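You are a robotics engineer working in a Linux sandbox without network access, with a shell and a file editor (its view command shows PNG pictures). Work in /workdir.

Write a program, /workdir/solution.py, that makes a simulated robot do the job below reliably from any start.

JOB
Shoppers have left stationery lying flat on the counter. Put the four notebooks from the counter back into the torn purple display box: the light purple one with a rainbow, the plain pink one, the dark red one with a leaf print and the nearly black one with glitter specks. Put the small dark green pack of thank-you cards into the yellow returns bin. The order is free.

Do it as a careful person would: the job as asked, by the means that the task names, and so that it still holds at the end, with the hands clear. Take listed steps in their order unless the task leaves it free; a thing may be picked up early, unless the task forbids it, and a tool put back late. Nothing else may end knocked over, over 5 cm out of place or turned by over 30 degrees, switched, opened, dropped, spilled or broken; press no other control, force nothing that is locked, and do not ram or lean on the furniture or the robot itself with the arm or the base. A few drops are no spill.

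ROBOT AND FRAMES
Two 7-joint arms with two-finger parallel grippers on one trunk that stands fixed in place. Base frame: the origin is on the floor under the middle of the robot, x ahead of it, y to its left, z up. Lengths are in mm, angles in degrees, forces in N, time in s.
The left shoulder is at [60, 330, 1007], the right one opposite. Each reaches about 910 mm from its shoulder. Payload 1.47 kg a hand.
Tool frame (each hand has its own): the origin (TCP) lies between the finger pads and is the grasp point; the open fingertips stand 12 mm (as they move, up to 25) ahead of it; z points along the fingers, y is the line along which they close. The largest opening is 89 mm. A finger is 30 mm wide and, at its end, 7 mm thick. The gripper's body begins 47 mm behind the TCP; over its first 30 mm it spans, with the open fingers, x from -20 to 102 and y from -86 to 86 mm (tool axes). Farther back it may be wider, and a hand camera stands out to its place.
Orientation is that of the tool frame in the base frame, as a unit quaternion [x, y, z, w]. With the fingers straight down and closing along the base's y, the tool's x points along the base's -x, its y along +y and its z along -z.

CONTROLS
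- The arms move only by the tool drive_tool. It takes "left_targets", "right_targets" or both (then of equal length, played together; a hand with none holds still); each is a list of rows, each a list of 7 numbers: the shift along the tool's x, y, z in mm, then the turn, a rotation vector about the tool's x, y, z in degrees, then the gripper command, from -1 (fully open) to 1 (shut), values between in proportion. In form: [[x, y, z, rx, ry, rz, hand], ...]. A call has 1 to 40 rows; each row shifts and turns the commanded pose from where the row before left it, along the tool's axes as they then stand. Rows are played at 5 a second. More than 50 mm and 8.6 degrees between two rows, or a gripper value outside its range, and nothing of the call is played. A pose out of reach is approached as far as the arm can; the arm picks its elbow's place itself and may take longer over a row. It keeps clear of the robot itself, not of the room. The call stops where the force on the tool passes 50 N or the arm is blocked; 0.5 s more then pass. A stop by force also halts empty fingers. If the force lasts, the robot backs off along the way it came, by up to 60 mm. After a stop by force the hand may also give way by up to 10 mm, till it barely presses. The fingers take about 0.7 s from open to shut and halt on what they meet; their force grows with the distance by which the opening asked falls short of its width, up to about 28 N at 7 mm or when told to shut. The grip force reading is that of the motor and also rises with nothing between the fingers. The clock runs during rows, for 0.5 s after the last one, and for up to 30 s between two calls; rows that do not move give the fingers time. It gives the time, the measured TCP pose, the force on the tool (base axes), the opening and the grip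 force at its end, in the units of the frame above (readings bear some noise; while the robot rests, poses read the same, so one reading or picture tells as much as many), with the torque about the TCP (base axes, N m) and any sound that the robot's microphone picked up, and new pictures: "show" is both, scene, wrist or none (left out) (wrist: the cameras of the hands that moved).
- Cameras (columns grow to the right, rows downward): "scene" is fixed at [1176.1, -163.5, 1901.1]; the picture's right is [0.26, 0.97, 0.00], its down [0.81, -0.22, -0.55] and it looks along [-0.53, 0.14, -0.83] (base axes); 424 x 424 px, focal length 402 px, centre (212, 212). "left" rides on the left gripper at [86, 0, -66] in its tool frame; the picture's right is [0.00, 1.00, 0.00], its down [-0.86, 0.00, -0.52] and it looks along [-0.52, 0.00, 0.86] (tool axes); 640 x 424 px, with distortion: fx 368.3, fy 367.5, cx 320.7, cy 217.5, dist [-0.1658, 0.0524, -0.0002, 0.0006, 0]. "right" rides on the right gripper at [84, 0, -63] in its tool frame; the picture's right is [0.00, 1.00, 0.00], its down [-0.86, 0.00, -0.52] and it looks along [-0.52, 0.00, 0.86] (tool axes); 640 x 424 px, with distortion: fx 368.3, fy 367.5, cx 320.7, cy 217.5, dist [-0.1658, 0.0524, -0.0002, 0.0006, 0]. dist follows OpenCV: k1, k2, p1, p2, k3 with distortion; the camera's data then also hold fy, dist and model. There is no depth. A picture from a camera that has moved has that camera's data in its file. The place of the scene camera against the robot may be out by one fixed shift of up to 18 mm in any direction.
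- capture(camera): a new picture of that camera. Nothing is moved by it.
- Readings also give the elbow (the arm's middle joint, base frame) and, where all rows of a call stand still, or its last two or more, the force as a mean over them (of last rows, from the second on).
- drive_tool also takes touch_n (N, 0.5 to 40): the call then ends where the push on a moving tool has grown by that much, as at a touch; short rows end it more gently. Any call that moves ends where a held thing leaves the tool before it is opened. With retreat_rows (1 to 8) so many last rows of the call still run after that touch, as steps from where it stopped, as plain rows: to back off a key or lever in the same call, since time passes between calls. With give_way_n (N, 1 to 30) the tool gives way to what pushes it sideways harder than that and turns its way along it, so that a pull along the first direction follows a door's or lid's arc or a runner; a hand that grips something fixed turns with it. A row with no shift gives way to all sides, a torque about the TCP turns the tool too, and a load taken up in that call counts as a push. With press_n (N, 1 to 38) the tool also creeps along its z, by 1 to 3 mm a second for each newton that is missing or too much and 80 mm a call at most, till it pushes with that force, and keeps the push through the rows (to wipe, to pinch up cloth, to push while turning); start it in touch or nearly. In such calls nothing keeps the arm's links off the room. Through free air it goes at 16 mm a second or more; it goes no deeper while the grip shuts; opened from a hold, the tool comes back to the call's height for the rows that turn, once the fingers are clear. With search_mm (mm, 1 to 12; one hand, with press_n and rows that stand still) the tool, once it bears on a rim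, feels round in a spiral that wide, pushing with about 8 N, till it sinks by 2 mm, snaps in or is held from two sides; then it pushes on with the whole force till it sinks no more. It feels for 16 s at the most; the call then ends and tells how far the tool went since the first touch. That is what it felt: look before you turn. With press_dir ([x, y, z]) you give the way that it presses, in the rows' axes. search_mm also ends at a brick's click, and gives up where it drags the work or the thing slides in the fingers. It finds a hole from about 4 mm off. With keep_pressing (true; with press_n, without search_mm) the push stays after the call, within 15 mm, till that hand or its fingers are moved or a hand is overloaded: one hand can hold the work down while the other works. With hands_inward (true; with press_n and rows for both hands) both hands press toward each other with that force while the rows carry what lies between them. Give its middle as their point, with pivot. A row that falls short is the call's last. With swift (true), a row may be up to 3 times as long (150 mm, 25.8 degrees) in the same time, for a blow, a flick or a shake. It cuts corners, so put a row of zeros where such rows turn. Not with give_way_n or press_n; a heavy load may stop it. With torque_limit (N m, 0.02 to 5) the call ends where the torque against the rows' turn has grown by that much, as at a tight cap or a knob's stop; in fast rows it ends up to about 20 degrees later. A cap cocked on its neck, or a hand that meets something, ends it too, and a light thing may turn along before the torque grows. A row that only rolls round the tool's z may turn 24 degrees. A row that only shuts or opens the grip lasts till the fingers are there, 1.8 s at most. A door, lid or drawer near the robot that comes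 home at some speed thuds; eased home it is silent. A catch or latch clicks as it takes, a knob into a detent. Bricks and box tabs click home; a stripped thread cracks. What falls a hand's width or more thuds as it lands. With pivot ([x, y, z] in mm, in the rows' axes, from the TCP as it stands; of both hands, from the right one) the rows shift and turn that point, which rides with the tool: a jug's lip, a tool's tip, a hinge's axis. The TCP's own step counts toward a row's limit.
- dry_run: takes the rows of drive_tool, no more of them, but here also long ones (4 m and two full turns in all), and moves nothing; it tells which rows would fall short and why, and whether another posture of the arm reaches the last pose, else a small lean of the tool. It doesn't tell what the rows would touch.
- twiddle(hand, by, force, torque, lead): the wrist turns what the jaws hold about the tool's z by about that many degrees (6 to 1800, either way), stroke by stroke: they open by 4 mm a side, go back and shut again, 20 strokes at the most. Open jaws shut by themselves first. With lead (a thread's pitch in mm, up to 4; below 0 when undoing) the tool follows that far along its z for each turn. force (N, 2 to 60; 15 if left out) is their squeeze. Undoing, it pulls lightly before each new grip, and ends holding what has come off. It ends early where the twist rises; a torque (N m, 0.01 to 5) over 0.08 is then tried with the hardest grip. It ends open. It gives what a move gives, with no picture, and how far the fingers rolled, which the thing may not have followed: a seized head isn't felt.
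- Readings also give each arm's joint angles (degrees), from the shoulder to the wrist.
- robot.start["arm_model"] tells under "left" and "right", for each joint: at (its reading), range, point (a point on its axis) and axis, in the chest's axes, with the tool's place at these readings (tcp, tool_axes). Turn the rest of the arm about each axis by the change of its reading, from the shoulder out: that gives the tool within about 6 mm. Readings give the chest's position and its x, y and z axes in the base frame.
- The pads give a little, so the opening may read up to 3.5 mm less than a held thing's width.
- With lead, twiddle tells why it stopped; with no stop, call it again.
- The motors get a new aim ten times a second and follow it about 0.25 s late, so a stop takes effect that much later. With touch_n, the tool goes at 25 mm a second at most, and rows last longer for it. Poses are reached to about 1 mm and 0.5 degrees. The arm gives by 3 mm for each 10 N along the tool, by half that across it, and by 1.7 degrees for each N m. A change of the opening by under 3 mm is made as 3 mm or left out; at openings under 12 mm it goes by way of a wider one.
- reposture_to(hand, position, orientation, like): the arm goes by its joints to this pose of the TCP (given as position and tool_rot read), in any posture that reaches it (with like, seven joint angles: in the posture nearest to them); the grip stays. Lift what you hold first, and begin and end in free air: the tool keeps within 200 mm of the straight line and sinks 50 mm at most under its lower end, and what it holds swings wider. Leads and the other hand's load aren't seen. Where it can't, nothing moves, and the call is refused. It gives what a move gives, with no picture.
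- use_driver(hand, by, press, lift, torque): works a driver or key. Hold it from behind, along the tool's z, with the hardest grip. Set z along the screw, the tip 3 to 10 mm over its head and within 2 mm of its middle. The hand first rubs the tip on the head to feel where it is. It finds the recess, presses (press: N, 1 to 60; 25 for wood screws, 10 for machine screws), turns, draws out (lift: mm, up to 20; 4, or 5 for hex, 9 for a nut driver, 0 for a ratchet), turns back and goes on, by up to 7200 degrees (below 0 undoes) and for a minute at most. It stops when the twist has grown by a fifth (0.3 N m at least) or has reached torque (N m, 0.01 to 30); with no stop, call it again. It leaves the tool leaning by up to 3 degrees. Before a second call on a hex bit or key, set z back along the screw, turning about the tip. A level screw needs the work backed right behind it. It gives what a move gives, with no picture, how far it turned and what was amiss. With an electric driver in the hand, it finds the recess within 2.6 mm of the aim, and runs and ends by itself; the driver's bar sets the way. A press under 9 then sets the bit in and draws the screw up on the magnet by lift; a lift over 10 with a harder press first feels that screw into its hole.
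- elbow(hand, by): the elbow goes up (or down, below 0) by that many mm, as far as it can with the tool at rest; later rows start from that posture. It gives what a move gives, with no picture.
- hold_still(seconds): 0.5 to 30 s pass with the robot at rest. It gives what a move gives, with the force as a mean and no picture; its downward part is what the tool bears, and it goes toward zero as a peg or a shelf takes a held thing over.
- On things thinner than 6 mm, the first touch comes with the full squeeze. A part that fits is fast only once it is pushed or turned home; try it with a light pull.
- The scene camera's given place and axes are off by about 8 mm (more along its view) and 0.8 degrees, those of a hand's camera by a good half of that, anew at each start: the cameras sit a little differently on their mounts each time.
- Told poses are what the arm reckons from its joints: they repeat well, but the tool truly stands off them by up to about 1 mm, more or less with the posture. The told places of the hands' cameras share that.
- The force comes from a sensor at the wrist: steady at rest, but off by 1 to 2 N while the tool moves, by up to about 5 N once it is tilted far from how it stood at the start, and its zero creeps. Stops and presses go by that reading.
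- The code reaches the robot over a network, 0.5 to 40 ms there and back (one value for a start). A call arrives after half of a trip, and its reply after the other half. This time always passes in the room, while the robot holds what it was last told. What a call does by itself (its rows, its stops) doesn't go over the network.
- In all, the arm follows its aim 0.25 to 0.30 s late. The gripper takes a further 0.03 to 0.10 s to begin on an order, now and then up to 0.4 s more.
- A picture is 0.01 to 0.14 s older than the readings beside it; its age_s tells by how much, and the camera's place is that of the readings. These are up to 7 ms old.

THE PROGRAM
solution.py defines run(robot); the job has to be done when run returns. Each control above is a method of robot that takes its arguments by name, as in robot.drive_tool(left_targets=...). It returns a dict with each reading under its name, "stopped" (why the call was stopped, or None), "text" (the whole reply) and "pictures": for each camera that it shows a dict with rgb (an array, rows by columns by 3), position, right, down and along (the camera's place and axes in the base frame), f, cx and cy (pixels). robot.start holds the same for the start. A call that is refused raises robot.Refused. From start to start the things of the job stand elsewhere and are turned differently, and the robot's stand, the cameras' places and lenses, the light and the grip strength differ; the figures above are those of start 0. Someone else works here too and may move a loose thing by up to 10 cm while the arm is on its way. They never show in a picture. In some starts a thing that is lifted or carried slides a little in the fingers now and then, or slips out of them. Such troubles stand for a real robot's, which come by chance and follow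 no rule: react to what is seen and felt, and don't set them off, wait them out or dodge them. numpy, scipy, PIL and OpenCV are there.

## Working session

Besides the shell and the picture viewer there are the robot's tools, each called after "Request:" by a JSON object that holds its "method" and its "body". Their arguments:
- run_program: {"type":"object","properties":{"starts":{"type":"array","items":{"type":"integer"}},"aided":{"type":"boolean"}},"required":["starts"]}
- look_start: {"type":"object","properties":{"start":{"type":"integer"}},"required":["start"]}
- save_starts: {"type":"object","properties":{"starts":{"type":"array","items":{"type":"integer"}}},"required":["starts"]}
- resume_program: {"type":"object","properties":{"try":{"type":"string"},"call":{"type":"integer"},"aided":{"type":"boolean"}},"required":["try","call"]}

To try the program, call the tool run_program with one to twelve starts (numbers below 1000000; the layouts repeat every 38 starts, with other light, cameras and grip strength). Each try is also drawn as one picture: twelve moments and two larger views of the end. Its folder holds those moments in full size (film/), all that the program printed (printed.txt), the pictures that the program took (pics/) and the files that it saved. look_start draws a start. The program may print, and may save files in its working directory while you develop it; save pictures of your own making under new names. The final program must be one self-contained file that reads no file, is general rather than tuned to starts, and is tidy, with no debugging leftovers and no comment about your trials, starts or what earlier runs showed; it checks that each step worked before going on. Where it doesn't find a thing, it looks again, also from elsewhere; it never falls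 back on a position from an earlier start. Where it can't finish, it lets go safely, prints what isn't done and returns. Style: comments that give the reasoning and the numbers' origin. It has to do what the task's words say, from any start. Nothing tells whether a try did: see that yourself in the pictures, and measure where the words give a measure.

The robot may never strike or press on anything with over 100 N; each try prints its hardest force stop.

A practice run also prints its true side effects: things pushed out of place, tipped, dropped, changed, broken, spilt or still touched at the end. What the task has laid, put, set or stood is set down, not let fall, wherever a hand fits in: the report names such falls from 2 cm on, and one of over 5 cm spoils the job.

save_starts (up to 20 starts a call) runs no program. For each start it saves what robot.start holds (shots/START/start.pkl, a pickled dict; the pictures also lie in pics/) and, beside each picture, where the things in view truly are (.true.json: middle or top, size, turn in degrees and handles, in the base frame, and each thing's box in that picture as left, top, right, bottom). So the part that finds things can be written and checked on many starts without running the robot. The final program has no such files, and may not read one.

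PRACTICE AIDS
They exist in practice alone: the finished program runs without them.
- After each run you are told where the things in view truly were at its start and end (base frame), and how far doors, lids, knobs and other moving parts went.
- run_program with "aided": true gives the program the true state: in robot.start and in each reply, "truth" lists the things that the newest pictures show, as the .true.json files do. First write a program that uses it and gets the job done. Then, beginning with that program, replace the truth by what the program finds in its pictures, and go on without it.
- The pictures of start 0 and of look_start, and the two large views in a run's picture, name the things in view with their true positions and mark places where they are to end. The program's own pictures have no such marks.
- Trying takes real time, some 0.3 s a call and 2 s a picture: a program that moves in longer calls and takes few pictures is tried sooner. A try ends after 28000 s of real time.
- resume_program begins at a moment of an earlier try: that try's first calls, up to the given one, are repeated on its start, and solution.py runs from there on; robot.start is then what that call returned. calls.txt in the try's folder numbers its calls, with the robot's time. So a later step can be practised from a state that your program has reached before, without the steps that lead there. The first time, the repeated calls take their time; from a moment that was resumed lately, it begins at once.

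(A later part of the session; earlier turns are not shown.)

```bash
cd /workdir; cat src/a_base.py src/h_job.py
```

```text
"""Tidy a shop counter: four notebooks into their display box, a card pack into the returns bin.

Each of the five things is wider than the jaws open, so each is handled the way a person takes
a card off a table: slid by its cover till one end overhangs the counter's front edge, and
pinched there by its faces. A notebook is then stood in the box, leaning on a side wall; the
pack is laid flat in the bin. Every step starts from a fresh picture and is checked afterwards.

Lengths are in mm, angles in degrees, forces in N. A "place" is (x, y, yaw) on the counter.
"""
import contextlib
import copy
import itertools
import re
from dataclasses import dataclass, replace

import cv2
import numpy as np
from scipy import ndimage, sparse
from scipy.interpolate import interp1d
from scipy.sparse.csgraph import dijkstra
from scipy.spatial.transform import Rotation, Slerp

HANDS = ("left", "right")
UP = np.array([0.0, 0.0, 1.0])
OPEN = 88.8  # the widest opening
TOP = 860.0  # height of the counter top


@dataclass(frozen=True)
class Flat:
    """A thing to put away. Its own x runs along its length."""
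    name: str
    colour: str
    length: float
    width: float
    thick: float
    home: str
    shaded: tuple  # its colour in shade, measured; the three terms of View.classify

    # A notebook is pinched at a short edge, to be stood up; the pack at a long one, which leaves
    # the hand more room in the bin.
    @property
    def pinch_yaw(self):
        return 0.0 if self.home == "box" else 90.0

    @property
    def along(self):
        return self.length if self.home == "box" else self.width

    @property
    def across(self):
        return self.width if self.home == "box" else self.length


FLATS = (
    Flat("rainbow notebook", "lilac", 152, 108, 7, "box", (-0.65, 0.07, 0.25)),
    Flat("pink notebook", "pink", 152, 108, 7, "box", (-0.7, 0.25, 0.29)),
    Flat("leaf notebook", "red", 152, 108, 7, "box", (-1.9, 1.03, 0.2)),
    Flat("glitter notebook", "plum", 152, 108, 7, "box", (-1.75, 0.26, 0.09)),
    Flat("card pack", "green", 125, 105, 9.5, "bin", (-0.95, -0.24, 0.0)),
)

# The display box, measured from pictures. Its own x points from the torn front to the back
# wall; the side walls slope down to the front, where only a strip is left on either side.
BOX_X, BOX_Y = 74.0, 125.0  # half sizes, outside
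BOX_BACK, BOX_FRONT = 165.0, 143.0  # heights
BOX_GAP = 83.0  # half width of the torn opening
FLAP_REACH, FLAP_HIGH = 137.0, 28.0  # the torn flap lies on the counter before the opening
# The returns bin, likewise; its own x points from the low, labelled wall to the high one.
BIN_X, BIN_Y = 100.0, 84.0
BIN_BACK, BIN_FRONT = 84.0, 55.0
WALL = 3.0  # thickness of the walls and floors of both
LANE_END = -1250.0  # along the counter, from its left end; beyond are the till's things, out of reach
TRAY = (435, 600), (-345, -35), (TOP, 925)  # behind the box; x, y and z in the counter's frame
# The price checker, the printer and the tray from above: (place in that frame, half sizes).
FOOTPRINTS = (((417, -735, 0), (155, 150)), ((450, -980, 0), (100, 75)), ((517, -190, 0), (85, 157)))


class Trouble(Exception):
    """A step did not go as planned; the job carries on from a fresh look."""


class NoWay(Trouble):
    """No arm gets to where a step begins."""


def other(hand):
    return HANDS[hand == "left"]


# ---------------------------------------------------------------------------------- geometry

def unit(v):
    v = np.asarray(v, float)
    return v / np.linalg.norm(v)


def turn(axis, angle):
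    return Rotation.from_rotvec(unit(axis) * np.radians(angle)).as_matrix()


def heading(yaw):
    return np.array([np.cos(np.radians(yaw)), np.sin(np.radians(yaw)), 0.0])


def bearing(v):
    return np.degrees(np.arctan2(v[1], v[0]))


def wrap(angle, period=360.0):
    return (angle + period / 2) % period - period / 2


def axes(z, x):
    """The tool orientation with the fingers along z and the camera toward x."""
    z = unit(z)
    x = unit(x - z * np.dot(x, z))
    return np.column_stack([x, np.cross(z, x), z])


def from_place(place, points):
    """Points given in a place's own frame, in the base frame; a height is left as it is."""
    out = np.array(points, float)
    c, s = np.cos(np.radians(place[2])), np.sin(np.radians(place[2]))
    x, y = out[..., 0].copy(), out[..., 1].copy()
    out[..., 0], out[..., 1] = place[0] + c * x - s * y, place[1] + s * x + c * y
    return out


def into_place(place, points):
    out = np.array(points, float)
    out[..., :2] -= place[:2]
    return from_place((0, 0, -place[2]), out)


def combine(frame, place):
    """A place given in another place's frame, in the base frame."""
    return np.array([*from_place(frame, place[:2]), place[2] + frame[2]])


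def relative(frame, place):
    return np.array([*into_place(frame, place[:2]), place[2] - frame[2]])


def lattice(*ranges):
    return np.stack(np.meshgrid(*ranges, indexing="ij"), -1).reshape(-1, len(ranges))


def ramp(value, zero, one):
    return np.clip((value - zero) / (one - zero), 0, 1)


def climb(score, start, steps, rounds):
    """Pattern search for the highest score; the steps are halved each round."""
    best, top = np.array(start, float), score(np.array(start, float))
    steps = np.array(steps, float)
    for _ in range(rounds):
        for _ in range(25):
            before = top
            for move in np.concatenate([np.diag(steps), -np.diag(steps)]):
                value = score(best + move)
                if value > top:
                    best, top = best + move, value
            if top == before:
                break
        steps /= 2
    return best, top


# --------------------------------------------------------------------------------------- job

TOUCH_N, PRESS_N = 3.0, 7.0  # a fingertip grips a cover about twice as well as the counter does
TRIES = 8  # for each thing
LANE_SPOTS = (-150, -400, -650, -900, -1150)  # along the counter, one camera view apart


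class Job:
    """What is known of the counter, and the steps that tidy it."""

    def __init__(self, robot):
        self.robot, self.body = robot, Body(robot, self.risk)
        self.shoulders = {hand: arm.shoulder for hand, arm in self.body.arms.items()}
        self.counter = None
        self.homes = {}  # the places of the box and the bin
        self.overviews = {}  # for each of them, the scene camera's view when it was measured
        self.places = {}  # of the things on the counter, where last seen
        self.edge_seen = None  # the thing last seen in one picture with the counter's edge
        self.feet = {1: FIRST_FOOT, -1: FIRST_FOOT}  # free from here on, at the box's two side walls
        self.done = set()
        self.plans = {}  # kept while the room stays the same
        self.last_pinch = None
        self.shunned = []  # places on the edge that no arm could get to after all
        self.doubted = None  # where the fingers last came down and the thing did not seem to be

    def left(self):
        return [flat for flat in FLATS if flat not in self.done]

    # ---- looking

    def furnish(self, without=None, corner_known=True, all_found=True):
        """Tells the body what is in the room. What isn't found yet is allowed for generously."""
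        room = [solid(self.counter, *piece) for piece in FURNITURE]
        for kind, place in self.homes.items():
            room += container_solids(kind, place)
        for flat, place in self.places.items():  # these matter where they overhang
            if flat != without:
                room.append(solid(place, *np.outer((flat.length, flat.width), (-0.5, 0.5)), (TOP - 4, TOP)))
        if len(self.homes) < 2 or not all_found:
            room.append(solid(self.counter, (60, 760), (-2000, 0), (TOP, TOP + BOX_BACK + 15)))
        if not corner_known:
            room += [solid(self.counter, (0, 310), (-2000, 2000), (0, TOP)),
                     solid(self.counter, (310, 800), (-2000, 2000), (0, 1700))]
        self.body.room = room

    def snap(self, camera):
        return self.body.view(camera, self.robot.capture(camera=camera)["pictures"][camera], self.counter)

    def look(self, point, distance, aside=None, facing=None):
        """A view of a point from a hand's camera; with aside, from well away from that view. A
        loaded hand looks for itself, or it would have to be parked high up with its load."""
        body, point = self.body, np.array([*point[:2], TOP])
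        shapes = ({hand: body.shape(hand) for hand in HANDS if body.loads[hand]}
                  or dict.fromkeys(HANDS, hand_shape(OPEN)))
        moves = [move for hand, shape in shapes.items()
                 for move in look_moves(hand, self.shoulders[hand], shape, point, distance, facing)
                 if aside is None or np.linalg.norm(move.steps[0][0] + move.steps[0][1] @ CAMERA - aside.eye) > 130]
        hand = body.begin(moves).hand
        if body.loads[hand] is None:
            body.grip(hand, OPEN)
        return self.snap(hand)

    def hulls(self, but=None):
        return [hull for kind, place in self.homes.items() if kind != but
                for hull in container_hulls(kind, place)]

    def find_counter(self):
        """The hands start over the counter; tipped where they are, their cameras see its edge."""
        body = self.body
        views = [body.view("scene", body.state["pictures"]["scene"], None)]
        own = {hand: [body.view(hand, body.state["pictures"][hand], None)] for hand in HANDS}
        for tip in (24, 14, -50):
            for hand in HANDS:
                position, rotation = body.pose(hand)
                with contextlib.suppress(Trouble):
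                    body.glide(hand, [(position - (2 * max(tip, 0), 0, 0), turn((0, 1, 0), tip) @ rotation)])
                own[hand].append(self.snap(hand))
                shift = find_mount(own[hand], *body.pose(hand))
                body.mounts[hand] = body.mounts[hand] + shift
                for view in own[hand]:
                    view.eye = view.eye + shift @ view.basis
            views[1:] = own["left"] + own["right"]
            front = find_front(views[1:])
            if front is not None:
                break
        else:
            raise Trouble("the counter is not to be seen")
        # The left end is trusted once two views agree on it, the later one from nearly above.
        corner, close = find_corner(views[1:], front), None
        spot = max(into_place(front, view.eye)[1] for view in views[1:])
        for _ in range(6):
            guess, spot = corner, spot + 200 if corner is None else into_place(front, corner)[1] - 130
            self.counter = combine(front, (0, spot + 130, 0))
            self.furnish(corner_known=False)
            close = self.look(from_place(front, (130, spot)), 420, aside=close)
            views.append(close)
            corner = find_corner([close], front)
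            if corner is not None and guess is not None and np.hypot(*(corner - guess)[:2]) < 35:
                self.counter = corner
                return views
        raise Trouble("the counter's end is not to be seen")

    def find_home(self, kind, views=(), aside=None):
        """Finds the box or the bin, and measures it in a close view."""
        near = self.homes.get(kind)
        if near is None:
            near = find_container(views, kind, self.counter)
        view = aside
        for spot in (None, None, *LANE_SPOTS):
            if near is not None:
                view = self.look(near, 400, aside=view)
                near = find_container([view.without(self.hulls(kind))], kind, self.counter, near)
                if near is not None:
                    self.homes[kind], self.overviews[kind] = near, self.snap("scene")
                    self.furnish()
                    return view
            wide = self.snap("scene") if spot is None else self.look(from_place(self.counter, (300, spot)), 480)
            near = find_container([wide], kind, self.counter)
        raise Trouble(f"the {kind} is not to be seen")

    def spot(self, flat, view, near):
        """Finds a thing in a view, and the counter's edge beside it: measured in one picture, the
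        overhang is free of the camera's own error."""
        view = view.without(self.hulls())
        found = find_flat([view], flat, self.counter, near)
        if found is None:
            return False
        self.places[flat], self.edge_seen = found, None
        self.body.lost.pop(flat, None)
        shift = front_edge(view, self.counter, found) if view.on_hand else None
        if shift is not None:
            self.counter, self.edge_seen = combine(self.counter, (shift, 0, 0)), flat
        self.furnish(flat)
        return True

    def glance(self, views):
        """Keeps up with the things that show in views taken for another purpose."""
        views = [view.without(self.hulls()) for view in views]
        for flat in self.left():
            near = self.places.get(flat)
            found = find_flat(views, flat, self.counter, near)
            if found is not None and (near is None or np.hypot(*(found - near)[:2]) > 35):
                self.places[flat] = found

    def find(self, flat):
        """Gets a close view of a thing: where it was, from two sides, then all along the counter."""
        view = None
        for spot in (None, None, *LANE_SPOTS, None):
            near = self.places.get(flat)
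            for _ in range(2 if near is not None else 0):
                view = self.look(near, 300, aside=view)
                if self.spot(flat, view, near):
                    return
            self.places.pop(flat, None)
            with contextlib.suppress(Trouble):
                self.glance([self.snap("scene") if spot is None
                             else self.look(from_place(self.counter, (170, spot)), 460)])
        raise Trouble(f"the {flat.name} is not to be seen on the counter")

    # ---- planning

    def footprints(self):
        """What stands on the counter, as (place in the counter's frame, half sizes)."""
        box, bin_ = (relative(self.counter, self.homes[kind]) for kind in ("box", "bin"))
        return [*FOOTPRINTS, (box, (BOX_X, BOX_Y)), (bin_, (BIN_X, BIN_Y)),
                (combine(box, (-FLAP_REACH / 2, 0, 0)), (FLAP_REACH / 2, BOX_GAP))]

    def risk(self, middles, rotations):
        """A load is best carried low, and so that a slip would leave it on the bare counter, where
        it can be picked up again. One that lands on an edge topples toward either face."""
        high = middles[:, 2] - TOP
        topple = rotations[:, :, 1] * (90, 90, 0)
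        x, y, _ = into_place(self.counter, np.concatenate([middles + topple, middles - topple])).T
        places = np.column_stack([x, y, 0 * x])
        apart = np.min([separation(places, (0, 0), *piece) for piece in self.footprints()], 0)
        landing = 12 * ramp(np.minimum(x, -y), 60 + np.tile(high, 2) / 5, -30) + 3 * ramp(apart, 90, 0)
< truncated lines 346-396 >
...     into_place(self.counter, list(self.shoulders.values()))[:, :2])
        options = []
        for y, slant in lattice(np.arange(-1200.0, -50, 30), np.arange(-60, 61, 15)):
            x = pinch_inset(flat, slant, PINCH_DEPTH[flat.home][1], 0.75 * most_aside(flat, slant))
            if x > 17:  # or it would be about to tip over the edge
                goal = np.array([x, y, slant - flat.pinch_yaw])
                options.append((lane.costs[lane.node(goal)] + 2 * abs(slant), goal))
        best = np.inf, lane, None
        least = min((cost for ways in self.carriers(flat).values() for cost, _ in ways), default=np.inf)
        for cost, goal in sorted(options, key=lambda option: option[0]):
            if cost + least + 380 >= best[0]:  # no station costs less
                break
            cost += self.station_cost(flat, goal)
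            if cost < best[0]:
                best = cost, lane, goal
        return best

    # ---- handling

    def slide(self, flat):
        """One stroke of the way to the edge."""
        body = self.body
        _, lane, goal = self.way_to_edge(flat)
        if goal is None:
            raise Trouble(f"there is no place to pinch the {flat.name}")
        start, ends = lane.start, []
        if (abs(wrap(goal - start, 180)) < (4, 6, 2.5)).all():  # it is there, yet can't be pinched
            return self.shun(goal)
        for end, left in lane.strokes(goal)[::-1]:
            step = abs(end - start)
            # The last bit, out over the edge, is a short stroke of its own, measured anew.
            blind = end[0] < min(48, start[0] - 3) and (np.hypot(*step[:2]) > 170 or step[2] > 35)
            if step[2] < 95 and not blind and (not ends or left > ends[-1][1] + 25 + 15 * len(ends)):
                ends.append((end, left))
        move = body.begin(
            replace(move, cost=move.cost + 1.5 * left + 100 * (left > 0), detail=end)
            for end, left in ends for hand in HANDS
            for move in stroke_moves(hand, self.shoulders[hand], flat, self.counter, start, end))
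        hand, end, planned = move.hand, move.detail, self.places[flat]
        body.grip(hand, OPEN)

        # It may have been moved while the arm was on its way.
        if not self.spot(flat, self.snap(hand), planned):
            return self.find(flat)
        start = relative(self.counter, self.places[flat])
        start[2] = lane.start[2] + wrap(start[2] - lane.start[2], 180)
        if np.hypot(*(start - lane.start)[:2]) > 25 or abs(start[2] - lane.start[2]) > 8:
            return None
        if end[0] < min(40, start[0] - 3) and self.edge_seen != flat:
            end = np.array([min(40, start[0]), *end[1:]])
        moves = stroke_moves(hand, self.shoulders[hand], flat, self.counter, start, end)
        move = min(moves, key=lambda m: np.linalg.norm(m.steps[1][0] - move.steps[1][0])
                   + 100 * np.linalg.norm(m.steps[1][1] - move.steps[1][1]), default=None)
        if move is None or not body.entries(move, -6, here=True):
            return None

        _, above, first, *way, lifted, back = move.steps
        body.glide(hand, [above])
        touched = body.glide(hand, [(first[0] - UP * 10, first[1])], (4, 5), touch_n=TOUCH_N)
        offset = body.pose(hand)[0][2] - first[0][2]
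        # Any lower, the fingers have missed it and are on the counter.
        if touched and -5 < offset < 25 and self.is_under(hand, flat):
            way = circling([(p + UP * offset, r) for p, r, _ in (first, *way)], circles(start, end))
            body.glide(hand, way[1:], (12, 3.5), press_n=PRESS_N, press_dir=(first[1].T @ -UP).tolist())
            self.places[flat] = combine(self.counter, end)
            body.glide(hand, [lifted], (12, 5))
            body.glide(hand, [back])
        else:
            body.glide(hand, [above, move.steps[0]])
        if not self.spot(flat, self.snap(hand), self.places[flat]):
            self.find(flat)
        return None

    def is_under(self, hand, flat):
        """A stroke on a thing that has just been moved could push it off the counter, so it is
        checked with the fingers on it. A doubt that a fresh look has proved wrong is not repeated."""
        place = self.places[flat]
        if self.doubted is not None and np.hypot(*(place - self.doubted)[:2]) < 6:
            return True
        self.doubted = None if lies_at(self.snap(hand).without(self.hulls()), flat, place) else place
        return self.doubted is None

    def ways_to_pinch(self, flat):
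        return self.pinches(flat, relative(self.counter, self.places[flat]))

    def pinch(self, move):
        """From the start of its move, takes a thing by its faces and lifts it."""
        body, hand, (load, grasp) = self.body, move.hand, move.detail
        _, before, (_, rotation, _), _, *lift = move.steps
        flat, ahead = load.flat, rotation[:, 2]
        body.grip(hand, PINCH_GAP)
        if flat in self.places:  # the view is too flat to measure in, but shows if it has been moved
            seen = find_flat([self.snap(hand).without(self.hulls())], flat, self.counter, self.places[flat])
            if seen is not None and np.hypot(*(seen - self.places[flat])[:2]) > 22:
                self.places[flat] = seen
                raise Trouble(f"the {flat.name} has been moved")
        body.glide(hand, [before])
        if body.glide(hand, [(grasp, rotation)], (8, 5), touch_n=TOUCH_N + 1):
            short = (grasp - body.pose(hand)[0]) @ ahead + 5
            if load.depth - short < PINCH_DEPTH[flat.home][0] - 6:
                raise Trouble(f"the fingers met something short of the {flat.name}")
            load, grasp = Load(flat, load.depth - short), grasp - ahead * short
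            body.glide(hand, [(grasp, rotation)])
        body.grip(hand, 0)
        body.loads[hand], self.last_pinch, self.edge_seen = load, move, None
        self.places.pop(flat, None)
        body.lost.pop(flat, None)
        body.check_load(hand)
        body.glide(hand, [(grasp + UP * 20, rotation)], (8, 5))
        body.glide(hand, lift, (20, 5))

    def set_down(self, hand, pose):
        """Lowers the load from just above this pose till it bears."""
        if not self.body.glide(hand, [(pose[0] - UP * 14, pose[1])], (3, 5), touch_n=2.0):
            if not self.body.glide(hand, [(pose[0] - UP * 34, pose[1])], (3, 5), touch_n=2.0):
                raise Trouble("the load found nothing to stand on")

    def let_go(self, hand, gap):
        self.body.loads[hand] = None
        self.body.grip(hand, gap)

    def approach(self, hand):
        """Carries a load to the start of its way in; returns that move."""
        load = self.body.loads[hand]
        move, kind = self.body.begin(self.deliveries(hand, load)), load.flat.home
        if has_shifted(self.overviews[kind], self.snap("scene"), kind, self.homes[kind]):
            raise Trouble(f"the {kind} has been moved")
        return move

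    def stand(self, hand):
        body, move = self.body, self.approach(hand)
        *way, foot, lifted, away = move.steps
        body.glide(hand, way, (20, 5))
        self.set_down(hand, foot)
        self.let_go(hand, RELEASE_GAP)
        side, stood = move.detail
        self.feet[side] = stood + NEXT_FOOT
        body.glide(hand, [lifted], (6, 5))
        body.glide(hand, [away])

    def lay(self, hand):
        body, load = self.body, self.body.loads[hand]
        move = self.approach(hand)
        *way, foot = move.steps
        body.glide(hand, way, (20, 5))
        self.set_down(hand, foot)
        ways = body.rank(release_moves(hand, body.pose(hand), load, *move.detail), 3, here=True, slack=-6)
        out = next((way for _, way, _ in ways if body.can_run(way)), None)
        self.let_go(hand, out.detail if out else RELEASE_GAP)
        if out is None:
            position, rotation = body.pose(hand)
            body.glide(hand, [(position - rotation[:, 2] * 28, rotation), way[0]], (6, 3))
        else:
            body.glide(hand, out.steps[1:], (6, 3))

    def put_back(self, pinch):
        """Lays a load down where it was picked up, by the same way backward."""
        body, hand = self.body, pinch.hand
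        body.begin([replace(pinch, steps=pinch.steps[:2:-1], onward=None)])
        above, before, (_, rotation, _), *lift = pinch.steps
        body.glide(hand, lift[::-1], (20, 5))
        body.glide(hand, [(pinch.detail[1], rotation)], (3, 5), touch_n=2.0)
        self.let_go(hand, PINCH_GAP)
        body.glide(hand, [before, above])

    def deliver(self, hand):
        """Takes a load to its container, which is measured anew after any mishap."""
        body, flat = self.body, self.body.loads[hand].flat
        for attempt in range(4):
            try:
                if attempt:
                    self.find_home(flat.home)
                return (self.stand if flat.home == "box" else self.lay)(hand)
            except (Trouble, self.robot.Refused) as trouble:
                if body.loads[hand] is None:
                    raise
                print(f"{flat.name}: {trouble}")
                body.back_off(hand)
                if body.loads[hand] is None:
                    raise
        raise Trouble(f"there is no way into the {flat.home}")

    def is_home(self, flat):
        """Looks into the container and round it, if need be from two sides."""
        view = None
        for _ in range(2):
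            view = self.find_home(flat.home, aside=view)
            self.places.pop(flat, None)
            self.glance([view])
            if flat in self.places:
                return False
            if shows_inside(view, flat, self.homes[flat.home]):
                self.done.add(flat)
                self.body.lost.pop(flat, None)
                self.shunned = []
                return True
        return False

    def strays(self):
        """The last check: things that were counted as put away but lie on the counter after all."""
        for hand in HANDS:
            self.body.park(hand)
        overview = self.snap("scene").without(self.hulls())
        for flat in FLATS:
            near = find_flat([overview], flat, self.counter)
            if near is not None and self.spot(flat, self.look(near, 300), near):
                self.done.remove(flat)
        return self.left()

    def put_away(self, flat):
        self.furnish(flat)
        self.plans = {}
        for _ in range(14):
            if self.body.rank(self.ways_to_pinch(flat)):
                if self.edge_seen == flat:
                    break
                self.find(flat)
                if self.body.rank(self.ways_to_pinch(flat)):
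                    break
            self.slide(flat)
        else:
            raise Trouble("it would not come to the edge")
        try:
            move = self.body.begin(self.ways_to_pinch(flat))
        except NoWay:
            self.shun(relative(self.counter, self.places[flat]))
            raise
        self.pinch(move)
        self.deliver(move.hand)
        if not self.is_home(flat):
            raise Trouble(f"it does not show in the {flat.home}")

    def retrieve(self, flat):
        """Looks for a thing where it has slipped. Mostly it lies flat again. If it stands on its
        edge, which shows best from the sides, it is taken from above and put away."""
        body, (middle, rotation) = self.body, self.body.lost[flat]
        self.furnish(all_found=False)
        views = [None]
        for _ in range(2):
            views.append(self.look(middle, 400, aside=views[-1]))
            if self.spot(flat, views[-1], middle):
                return
        for side in (1, -1):
            with contextlib.suppress(NoWay):
                views.append(self.look(middle, 440, facing=bearing(side * rotation[:, 1])))
        self.furnish()
        pose = find_upright(views[1:], flat, middle)
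        if pose is not None and (abs(into_place(self.homes["box"], pose[0])[:2]) > (BOX_X, BOX_Y)).any():
            move = body.begin(replace(move, onward=ways) for hand, ways in self.carriers(flat).items()
                              for move in upright_moves(hand, flat, *pose))
            self.pinch(move)
            self.deliver(move.hand)

    def survey(self):
        views = self.find_counter()
        self.furnish()
        views += [self.find_home(kind, views) for kind in ("box", "bin")]
        self.glance(views)
        for flat in FLATS:
            if flat not in self.places:
                with contextlib.suppress(Trouble):
                    self.find(flat)

    def effort(self, flat):
        """What is easiest to get to the edge goes first, which clears the way for the rest."""
        if flat not in self.places:  # one that has slipped may lie in the way, so it is looked for now
            return 0 if flat in self.body.lost else 9999
        return min(self.way_to_edge(flat)[0], 9000) + 600 * (flat.home == "bin")

    def work(self):
        """Each thing gets two tries in a row, then the others have their turn."""
        failures = dict.fromkeys(FLATS, 0)
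        while todo := [flat for flat in self.left() or self.strays() if failures[flat] < TRIES]:
            self.furnish()
            self.plans = {}
            flat = min(todo, key=lambda f: (failures[f] // 2, self.effort(f)))
            try:
                if flat in self.body.lost:
                    self.retrieve(flat)
                if flat not in self.places and failures[flat] and self.is_home(flat):
                    continue
                if flat not in self.places or failures[flat]:
                    self.find(flat)
                self.put_away(flat)
            except (Trouble, self.robot.Refused) as trouble:
                print(f"{flat.name}: {trouble}")
                failures[flat] += 1
                self.recover()

    def recover(self):
        """Gets both hands empty and clear of everything."""
        body = self.body
        for hand in HANDS:
            with contextlib.suppress(Trouble, self.robot.Refused):
                if body.loads[hand] is not None:
                    self.put_back(self.last_pinch)
            with contextlib.suppress(Trouble, self.robot.Refused):
                if body.loads[hand] is not None:  # as a last resort, straight down from where it is
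                    position, rotation = body.pose(hand)
                    body.glide(hand, [(position - UP * 400, rotation)], (8, 5), touch_n=2.0)
            body.loads[hand] = None
            if body.asked[hand] < RELEASE_GAP:
                body.grip(hand, PINCH_GAP)
            body.back_off(hand)


def run(robot):
    job = Job(robot)
    try:
        job.survey()
        job.work()
    except (Trouble, robot.Refused) as trouble:
        print(trouble)
    for hand in HANDS:
        with contextlib.suppress(Trouble, robot.Refused):
            job.body.park(hand)
    for flat in FLATS:
        if flat not in job.done:
            print(f"Not done: the {flat.name} is not in the {flat.home}.")
```

```bash
cd /workdir; cat src/e_body.py; cat src/d_space.py
```

```text
# ------------------------------------------------------------------------------------ motion

WRIST, WRIST_REACH = 247.0, 720.0  # from the TCP back to the wrist; from the shoulder out to it
JOINT_ROOM = 13.0  # nearer to a stop than this, the arm's own planner swings the elbow about
TRAVEL_ROOM, LINK_ROOM, HAND_ROOM = 25.0, 12.0, 2.0  # clearances kept
# Beyond these joint angles the robot may answer a posture with quite another one, in a wide swing.
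TAME = np.array([[-160.0, -62, -148, 10, -148, 0, -160], [160, 76, 148, 158, 148, 148, 160]])
PARKED = np.array([0.0, -28, 0, 46, 0, 70, 0])  # upright, within 230 mm of the first axis
JOINT_WEIGHTS = np.array([1.0, 1.0, 0.8, 0.8, 0.5, 0.5, 0.3])  # how far each joint swings things


@dataclass
class Move:
    """A way of doing a step: tool poses to be run straight through, each with its hand shape."""
    hand: str
    steps: list  # of (position, rotation, shape)
    cost: float = 0.0
    detail: object = None
    onward: list = None  # of (cost, posture): the ways to begin the step after this one


def swing(a, b):
    """How much an arm has to move between two postures."""
    return np.linalg.norm((a - b) * JOINT_WEIGHTS, axis=-1)


class Body:
    """The robot's two arms: readings, collision checks, planning and moving."""

    def __init__(self, robot, risk):
        """risk: how bad it would be to lose a load, as a function of its poses."""
        self.robot, self.state, self.risk = robot, robot.start, risk
        chest = np.array(self.state["chest position"])
        self.arms = {hand: Arm(self.state["arm_model"][hand], chest) for hand in HANDS}
        self.asked = dict.fromkeys(HANDS, OPEN)  # the openings last ordered
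        self.loads = dict.fromkeys(HANDS)
        self.lost = {}  # things that have slipped, each with its last pose in the hand
        self.mounts = dict.fromkeys(("scene", *HANDS), np.zeros(3))  # see View
        self.room = []  # the solids around the robot
        self.random = np.random.default_rng(0)

    def pose(self, hand):
        return (np.array(self.state[hand + "_position"], float),
                Rotation.from_quat(self.state[hand + "_tool_rot"]).as_matrix())

    def joints(self, hand):
        return np.array(self.state[hand + "_joint angles"], float)

    def gap(self, hand):
        return self.state[hand + "_finger_gap"]

    def shape(self, hand):
        return hand_shape(self.gap(hand), self.loads[hand])

    def spheres(self, hand):
        """The centres and radii of the spheres that cover an arm as it now stands."""
        arm, (position, rotation) = self.arms[hand], self.pose(hand)
        centres, radii = placed(self.shape(hand), position[None], rotation[None])
        return np.vstack([arm.spheres(self.joints(hand))[0], centres[0]]), np.r_[arm.radii, radii]

    def view(self, camera, picture, counter):
        columns = lattice([60], [-330, 330], np.arange(760, 1000, 45))
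        centres, radii = zip(*map(self.spheres, HANDS), (columns, np.full(len(columns), 62)))
        return View(picture, self.mounts[camera], np.concatenate(centres), np.concatenate(radii), counter)

    def solids(self, hand, alone):
        """What this arm has to avoid; alone, the other arm is taken to be parked."""
        if alone:
            return self.room + STAND + [solid(self.arms[other(hand)].shoulder * (1, 1, 0),
                                              (0, 0), (0, 0), (1000, 1800), 130)]
        return self.room + STAND + [ball(c, r + 15) for c, r in zip(*self.spheres(other(hand))) if r >= 10]

    def link_room(self, hand, q, solids):
        """The clearance of the links from the solids, and of the hand from its own upper arm."""
        arm = self.arms[hand]
        centres = arm.spheres(q)
        upper = arm.links < 3  # these always touch their own column
        room = clearance(solids, centres[:, ~upper], arm.radii[~upper])
        room = np.minimum(room, clearance(self.room + STAND[:2], centres[:, upper], arm.radii[upper]))
        parts, radii = placed(np.array([[0, 0, -40, 70], [70, 0, -75, 40]]), *arm.pose(q))
        apart = np.linalg.norm(parts[:, :, None] - centres[:, None, arm.links < 4], axis=-1)
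        return np.minimum(room, (apart - radii[:, None] - arm.radii[arm.links < 4]).min((1, 2)))

    # ---- planning

    def entries(self, move, slack=0.0, here=False):
        """The postures from which a move can be run through, as (cost, posture).
        slack asks for more room all round; here, for the posture that the arm is in."""
        arm, solids = self.arms[move.hand], self.solids(move.hand, alone=not here)
        if any(np.linalg.norm(p - r[:, 2] * WRIST - arm.shoulder) > WRIST_REACH for p, r, _ in move.steps):
            return []
        track = [move.steps[0][:2]]
        for start, end in zip([move.steps[0]] + move.steps, move.steps):
            if clearance(solids, *placed(end[2], *between(start, end, (8, 3)))).min() < HAND_ROOM:
                return []
            track += zip(*between(start, end, (45, 14)))
        now, random = self.joints(move.hand), np.random.default_rng(0)  # like questions, like answers
        seeds = np.vstack([now, now + random.normal(0, 20, (5, 7)),
                           random.uniform(arm.low, arm.high, (50, 7)) * 0.8])
        entry, miss = arm.solve([now], *track[0], 6) if here else arm.solve(seeds, *track[0], 22, True)
        entry = entry[miss < 1.5]
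        entry = entry[np.unique(np.round(entry / 15), axis=0, return_index=True)[1]]
        q, worst = entry, np.zeros(len(entry))
        for position, rotation in track[1:]:  # the robot follows rows by least joint motion, too
            if not len(q):
                break
            moved, miss = arm.solve(q, position, rotation, 3)
            stops = np.minimum(moved - arm.low, arm.high - moved).min(1) - JOINT_ROOM - slack
            room = self.link_room(move.hand, moved, solids) - LINK_ROOM - slack
            jump = abs(moved - q).max(1)
            worst = np.maximum(worst, 6 * np.maximum(25 - stops, 0) + 3 * np.maximum(50 - room, 0)
                               + 10 * np.maximum(jump - 15, 0))
            good = (miss < 1.5) & (stops > 0) & (room > 0) & (jump < 28)
            entry, q, worst = entry[good], moved[good], worst[good]
        costs = move.cost + worst + 3 * np.maximum(-35 - entry[:, 1], 0)  # it avoids leaning far back
        costs += 15 * abs(entry - np.clip(entry, *TAME)).sum(1)
        if move.onward and len(q):
            later, postures = map(np.array, zip(*move.onward))
            costs += (later + self.carry_costs(move.hand, q, postures)).min(1)
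        return list(zip(costs, entry))

    def carry_costs(self, hand, starts, goals):
        """For each pair of postures. A load is best carried the short way, turned little, and
        without the elbow having to swing right round."""
        first, last = (self.arms[hand].pose(q)[1] for q in (starts, goals))
        cosines = (np.einsum("aij,bij->ab", first, last) - 1) / 2
        elbow = np.linalg.norm((starts[:, None] - goals)[..., :4], axis=-1)
        return (2 * swing(starts[:, None], goals) + 2 * np.degrees(np.arccos(np.clip(cosines, -1, 1)))
                + 4 * np.maximum(elbow - 90, 0))

    def rank(self, moves, patience=25, **options):
        """The feasible ones among the moves as (cost, move, posture), cheapest first, with the way
        there included."""
        found, since = [], 0
        for move in sorted(moves, key=lambda m: m.cost):
            if found and (since > patience or move.cost > found[0][0]):
                break
            now = self.joints(move.hand)
            ways = [(cost + (swing(now, q) if self.loads[move.hand] is None
                             else self.carry_costs(move.hand, now[None], q[None]).item()), move, q)
                    for cost, q in self.entries(move, **options)]
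            found = sorted(found + sorted(ways, key=lambda f: f[0])[:2], key=lambda f: f[0])
            since += bool(found)
        return found

    def route(self, hand, goal, choosy):
        """Postures that lead to the goal through free air, or None. A lazy roadmap: the links of
        the cheapest chain of random postures are checked and priced, till it stays the cheapest.
        A choosy search takes only the safest postures, and leaves a tight end more briskly."""
        arm, shape, load = self.arms[hand], self.shape(hand), self.loads[hand]
        solids = self.solids(hand, alone=False)
        ends = np.array([self.joints(hand), goal])
        growth = 0.7 if choosy else 0.1  # mm of clearance to be gained per degree

        def room(q):
            return np.minimum(self.link_room(hand, q, solids),
                              clearance(solids, *placed(shape, *arm.pose(q))))

        def toll(q):
            return np.ones(len(q)) if load is None else 1 + self.risk(*load.at(*arm.pose(q)))

        def clear(q, tight=room(ends) - 4):
            away = abs(q[:, None] - ends).max(2)
            return room(q) >= np.minimum(TRAVEL_ROOM, (tight + growth * away).min(1))

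        def price(a, b):
            """The factor on a link's length; 0 strikes the link out."""
            q = np.linspace(a, b, int(abs(b - a).max() / 2.5) + 2)
            return toll(q).mean() if clear(q).all() else 0

        def cheapest(costs):
            before, chain = dijkstra(costs, indices=1, return_predecessors=True)[1], [0]
            while before[chain[-1]] >= 0:
                chain.append(before[chain[-1]])
            return chain

        if 0 < price(*ends) < toll(ends).mean() + 0.1:
            return [goal]
        shares = self.random.uniform(0, 1, (400, 1))
        spreads = self.random.choice([10, 20, 35, 55], (400, 1))
        nodes = ends[0] + shares * (goal - ends[0]) + spreads * self.random.normal(size=(400, 7))
        if load is not None:  # every other one is drawn to where the load goes the straight way
            (first, last), rotations = load.at(*arm.pose(ends))
            middles = first + shares[::2] * (last - first) + self.random.normal(0, 35, (200, 3))
            rotations = (Slerp([0, 1], Rotation.from_matrix(rotations))(shares[::2, 0])
                         * Rotation.from_rotvec(self.random.normal(0, 0.25, (200, 3)))).as_matrix()
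            nodes[::2] = arm.solve(nodes[::2], middles - rotations @ load.middle, rotations, 6)[0]
        nodes = np.clip(nodes, *TAME)
        nodes = nodes[clear(nodes)]
        nodes = nodes[np.argsort(toll(nodes), kind="stable")[:150]] if choosy else nodes[:70]
        nodes = np.vstack([ends, nodes])
        lengths = swing(nodes[:, None], nodes) ** 1.1 + 10
        costs = lengths * (toll(nodes)[:, None] + toll(nodes)) / 2
        checked = np.zeros(costs.shape, bool)
        for _ in range(300):
            chain = cheapest(costs)
            fresh = [(a, b) for a, b in zip(chain, chain[1:]) if not checked[a, b]]
            if not fresh:
                break
            for a, b in fresh:
                costs[a, b] = costs[b, a] = lengths[a, b] * price(nodes[a], nodes[b])
                checked[a, b] = checked[b, a] = True
                if not costs[a, b]:
                    break
        return list(nodes[cheapest(costs * checked)[1:]]) or None

    # ---- moving

    def track(self, hand, poses, pace):
        """The poses with so many put in between that none is over pace (mm, degrees) away."""
        return [pose for start, end in zip([self.pose(hand), *poses], poses)
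                for pose in zip(*between(start, end, pace))]

    def rows(self, hand, track):
        grip = np.clip(1 - 2 * self.asked[hand] / OPEN, -1, 1)
        rows = []
        for (start, own), (end, rotation) in zip([self.pose(hand), *track], track):
            twist = Rotation.from_matrix(own.T @ rotation).as_rotvec(degrees=True)
            rows.append([float(v) for v in (*own.T @ (end - start), *twist, grip)])
        return {hand + "_targets": rows[:40]}

    def glide(self, hand, poses, pace=(35, 7), **options):
        """Moves straight through the poses. With touch_n, tells whether it ended at a touch."""
        track = self.track(hand, poses, pace)
        while track:
            self.state = self.robot.drive_tool(**self.rows(hand, track), **options)
            self.check_load(hand)
            stopped, played = self.state["stopped"], 40
            if stopped and "left the tool" in stopped:
                # With the load still there, or none to lose, the robot has mistaken a pressed
                # thing for a held one.
                played = int(re.search(r"row (\d+)|$", stopped)[1] or 1)
                if played >= len(track):
                    track, poses = [], [self.pose(hand)]
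            elif stopped and "touch_n" in options:
                return True
            elif stopped:
                raise Trouble(stopped)
            track = self.track(hand, track[played:], (pace[0] + 6, pace[1] + 1))
        if np.linalg.norm(self.pose(hand)[0] - poses[-1][0]) > 12:
            raise Trouble(f"the {hand} hand fell short")
        return False

    def grip(self, hand, gap):
        self.asked[hand] = gap
        if abs(self.gap(hand) - gap) > 3:
            self.state = self.robot.drive_tool(**self.rows(hand, [self.pose(hand)]))

    def check_load(self, hand):
        """The shut jaws read the thing's thickness, less up to 3.5 mm, for as long as it is there."""
        load = self.loads[hand]
        if load is not None and self.state["stopped"]:
            self.state = self.robot.hold_still(seconds=0.5) | {"stopped": self.state["stopped"]}
        if load is not None and not 2.5 < self.gap(hand) < load.flat.thick + 4:
            self.loads[hand], self.lost[load.flat] = None, load.at(*self.pose(hand))
            raise Trouble(f"the {load.flat.name} is not in the {hand} hand")

    def hop(self, hand, q):
        """Goes to a posture; tells whether the robot took it rather than another with that pose."""
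        (position,), (rotation,) = self.arms[hand].pose(q)
        self.state = self.robot.reposture_to(
            hand=hand, position=position.tolist(), like=q.tolist(),
            orientation=Rotation.from_matrix(rotation).as_quat().tolist())
        self.check_load(hand)
        if self.state["stopped"]:
            raise Trouble(self.state["stopped"])
        return self.is_at(hand, q)

    def is_at(self, hand, q):
        arm, now = self.arms[hand], self.joints(hand)
        return (np.linalg.norm(arm.spheres(now) - arm.spheres(q), axis=-1).max() < 40
                and abs(now - q).max() < 25)

    def travel(self, hand, goal):
        """Takes an arm through free air to a posture, in hops short enough to keep to the route."""
        for choosy in (True, True, False, False, False):
            route = self.route(hand, goal, choosy)
            if route is None:
                continue
            hops = []
            for a, b in zip([self.joints(hand)] + route, route):
                span = abs((b - a) * np.maximum(JOINT_WEIGHTS, 0.6)).max()
                longest = 60 if self.loads[hand] is None else 30  # short hops are slower, too
                hops += list(np.linspace(a, b, int(span / longest) + 2)[1:]) if span > 1 else []
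            with contextlib.suppress(self.robot.Refused):
                if all(self.hop(hand, q) for q in hops[:-1]):
                    if hops:
                        self.hop(hand, hops[-1])
                    return True
        return False

    def park(self, hand):
        """Stands an arm up over its own column, out of the other's way."""
        arm, now, solids = self.arms[hand], self.joints(hand), self.solids(hand, alone=False)
        out = self.pose(hand)[0] - arm.shoulder
        if out[2] > 620 and np.hypot(*out[:2]) < 230:
            return True
        goals = PARKED + np.outer(np.arange(-150, 151, 30), np.eye(7)[0])
        room = np.minimum(self.link_room(hand, goals, solids),
                          clearance(solids, *placed(self.shape(hand), *arm.pose(goals))))
        costs = abs(goals[:, 0] - now[0] - now[2] / 2) + 5 * np.maximum(TRAVEL_ROOM + 15 - room, 0)
        return any(self.travel(hand, goal) for goal in goals[np.argsort(costs)[:3]])

    def can_run(self, move):
        """Whether a move runs from the present posture, by this model and by the robot's own."""
        if not self.entries(move, -6, here=True):
            return False
        rows = self.rows(move.hand, self.track(move.hand, move.steps, (400, 90)))
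        return not self.robot.dry_run(**rows).get(move.hand + " hand would fall short")

    def begin(self, moves):
        """Takes an arm to the start of the best of the moves that proves feasible; returns it."""
        for _, move, q in self.rank(moves)[:6]:
            if not self.park(other(move.hand)):  # the two are in each other's way
                self.park(move.hand)
            if self.park(other(move.hand)) and self.travel(move.hand, q) and self.can_run(move):
                return move
        raise NoWay("no arm has a way to do this step")

    def back_off(self, hand):
        """After a mishap: out along the roomiest of a few short ways."""
        position, rotation = self.pose(hand)
        solids, shape = self.solids(hand, alone=False), self.shape(hand)
        ways = [[(position - rotation[:, 2] * back, rotation),
                 (position - rotation[:, 2] * back + UP * up, rotation)]
                for back, up in ((0, 0), (0, 110), (60, 60), (110, 0))]

        def room(way):
            rooms = [clearance(solids, *placed(shape, *between(a, b, (8, 3))))
                     for a, b in zip([(position, rotation)] + way, way)]
            return 3 * min(np.concatenate(rooms).min(), 5) + min(rooms[-1][-1], 60)

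        with contextlib.suppress(Trouble, self.robot.Refused):
            self.glide(hand, max(ways, key=room), (15, 5))


# ------------------------------------------------------------------------------------- space

ORIGIN = np.zeros(3)


def solid(place, xs, ys, zs, pad=0.0):
    """An upright block given in a place's frame, swollen by pad."""
    low, high = np.array([xs, ys, zs], float).T
    return np.array([*from_place(place, (low + high) / 2), place[2], *(high - low) / 2, pad])


def ball(centre, radius):
    return np.array([*centre, 0, 0, 0, 0, radius])


# The robot's stand: base plate, camera mast and the two arms' columns.
STAND = [solid(ORIGIN, (-130, 160), (-455, 455), (680, 740)),
         solid(ORIGIN, (-100, -100), (0, 0), (740, 1900), 30),
         solid(ORIGIN, (60, 60), (330, 330), (740, 960), 62),
         solid(ORIGIN, (60, 60), (-330, -330), (740, 960), 62)]

# What stands fixed on and around the counter, in the counter's frame, measured from pictures.
FURNITURE = (((0, 760), (-2000, 0), (0, TOP), 0),  # the counter itself
             ((-22, 0), (-2000, 0), (0, 800), 0),  # drawer handles
             ((265, 570), (-865, -620), (TOP, 918), 3),  # price checker, less the rim next to the bin
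             ((525, 660), (-860, -600), (915, 1160), 15),  # its display
             ((355, 545), (-1050, -910), (TOP, 965), 10),  # printer
             (*TRAY, 3),
             ((325, 800), (10, 1200), (0, 1700), 15),  # shelves beside the counter
             ((190, 800), (10, 1200), (0, 680), 15),  # their deeper lower boards
             ((630, 800), (-2000, 0), (1060, 1700), 15))  # pegboard with hooks


def container_solids(kind, place, pad=2.0):
    if kind == "bin":
        x, y, high = BIN_X, BIN_Y, (TOP, TOP + BIN_BACK)
        return ([solid(place, (s * x, s * x), (-y, y), high, pad + 1) for s in (-0.985, 0.985)]
                + [solid(place, (-x, x), (s * y, s * y), high, pad + 1) for s in (-0.985, 0.985)])
    x, y = BOX_X - 1, BOX_Y - 1
    parts = [((x, x), (-y, y), BOX_BACK), ((-FLAP_REACH, -x), (-BOX_GAP, BOX_GAP), FLAP_HIGH),
             ((-x, -x), (BOX_GAP, y), BOX_FRONT), ((-x, -x), (-y, -BOX_GAP), BOX_FRONT)]
    for side in (-y, y):  # the sloping side walls, in two steps
        parts += [((-x, 20), (side, side), (BOX_FRONT + BOX_BACK) / 2 + 3),
                  ((20, x), (side, side), BOX_BACK)]
    return [solid(place, xs, ys, (TOP, TOP + high), pad + 1) for xs, ys, high in parts]


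def clearance(solids, centres, radii):
    """For each row of spheres, its least distance from the solids; 100 stands for more."""
    least = np.full(len(centres), 100.0)
    low, high = centres.min((0, 1)), centres.max((0, 1))
    for block in solids:
        reach = np.hypot(*block[4:6]), np.hypot(*block[4:6]), block[6]
        apart = np.maximum(low - block[:3], block[:3] - high) - reach
        if apart.max() < 100 + block[7] + radii.max():
            out = abs(into_place(block[[0, 1, 3]], centres) - UP * block[2]) - block[4:7]
            distance = np.linalg.norm(np.maximum(out, 0), axis=-1) + np.minimum(out.max(-1), 0)
            least = np.minimum(least, (distance - radii).min(-1) - block[7])
    return least


def fingertip(gap):
    """How far the fingertips stand ahead of the TCP: the fingers swing forward as they shut."""
    return np.interp(gap, (0, 20, 40, 67, 89), (24.4, 24, 22.5, 19.3, 12))


@dataclass(frozen=True)
class Load:
    """A flat thing in the jaws; it lies in the tool's x-z plane."""
    flat: Flat
    depth: float  # how far the fingertips reach over it
    aside: float = 0.0  # the x of its middle

    @property
    def ahead(self):
        """From the TCP to its free edge."""
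        return fingertip(self.flat.thick) - self.depth + self.flat.along

    @property
    def middle(self):
        return np.array([self.aside, 0, self.ahead - self.flat.along / 2])

    @property
    def foot(self):
        """The middle of its free edge."""
        return np.array([self.aside, 0, self.ahead])

    def at(self, position, rotation):
        """Its own pose, for a pose of the tool."""
        return position + rotation @ self.middle, rotation


def hand_shape(gap, load=None):
    """Spheres (x, y, z, radius) in the tool's frame that cover the hand and its load."""
    tip = fingertip(gap)
    knuckle = np.interp(gap, (6, 40, 89), (55, 68, 86)), np.interp(gap, (6, 40, 89), (-41, -48, -66))
    finger = [(x, gap / 2 + 3.5, tip - 4, 4) for x in (-10, 0, 10)]
    for x in (-8, 8):
        finger += [(x, gap / 2 + 6.5, tip - back, 7) for back in (16, 28, 40)]
        link = np.linspace((gap / 2 + 12, tip - 46), (knuckle[0] - 9, knuckle[1] - 4), 3)
        finger += [(x, y, z, 10) for y, z in (*link, ((knuckle[0] + 32) / 2, knuckle[1] - 16))]
    shape = finger + [(x, -y, z, r) for x, y, z, r in finger]
    shape += [(0, y, -70, 24) for y in (-27, 0, 27)]  # body
    shape += [(0, y, z, 36) for y in (-15, 15) for z in (-100, -130)]
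    shape += [(78, 0, -72, 30), (46, 0, -88, 26)]  # camera and its bracket
    if load is not None:
        r = load.flat.thick / 2 + 0.5
        side, front, back = load.flat.across / 2 - r, load.ahead - r, load.ahead - load.flat.along + r
        xs = load.aside + np.linspace(-side, side, 9)
        shape += [(x, 0, z, r) for x in xs[::4] for z in np.linspace(back, front, 12)]
        shape += [(x, 0, z, r) for x in xs[1:-1] for z in (back, front)]
    return np.array(shape, float)


def placed(shape, positions, rotations):
    """The centres and radii of a shape's spheres at each of these tool poses."""
    return positions[:, None] + shape[:, :3] @ rotations.transpose(0, 2, 1), shape[:, 3]


def between(start, end, pace):
    """Poses from just after start to end, no more than pace (mm, degrees) apart."""
    twist = Rotation.from_matrix(start[1].T @ end[1]).as_rotvec(degrees=True)
    count = max(1, np.linalg.norm(end[0] - start[0]) / pace[0], np.linalg.norm(twist) / pace[1])
    shares = np.linspace(0, 1, int(np.ceil(count)) + 1)[1:, None]
    return (start[0] + shares * (end[0] - start[0]),
            start[1] @ Rotation.from_rotvec(shares * twist, degrees=True).as_matrix())
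```

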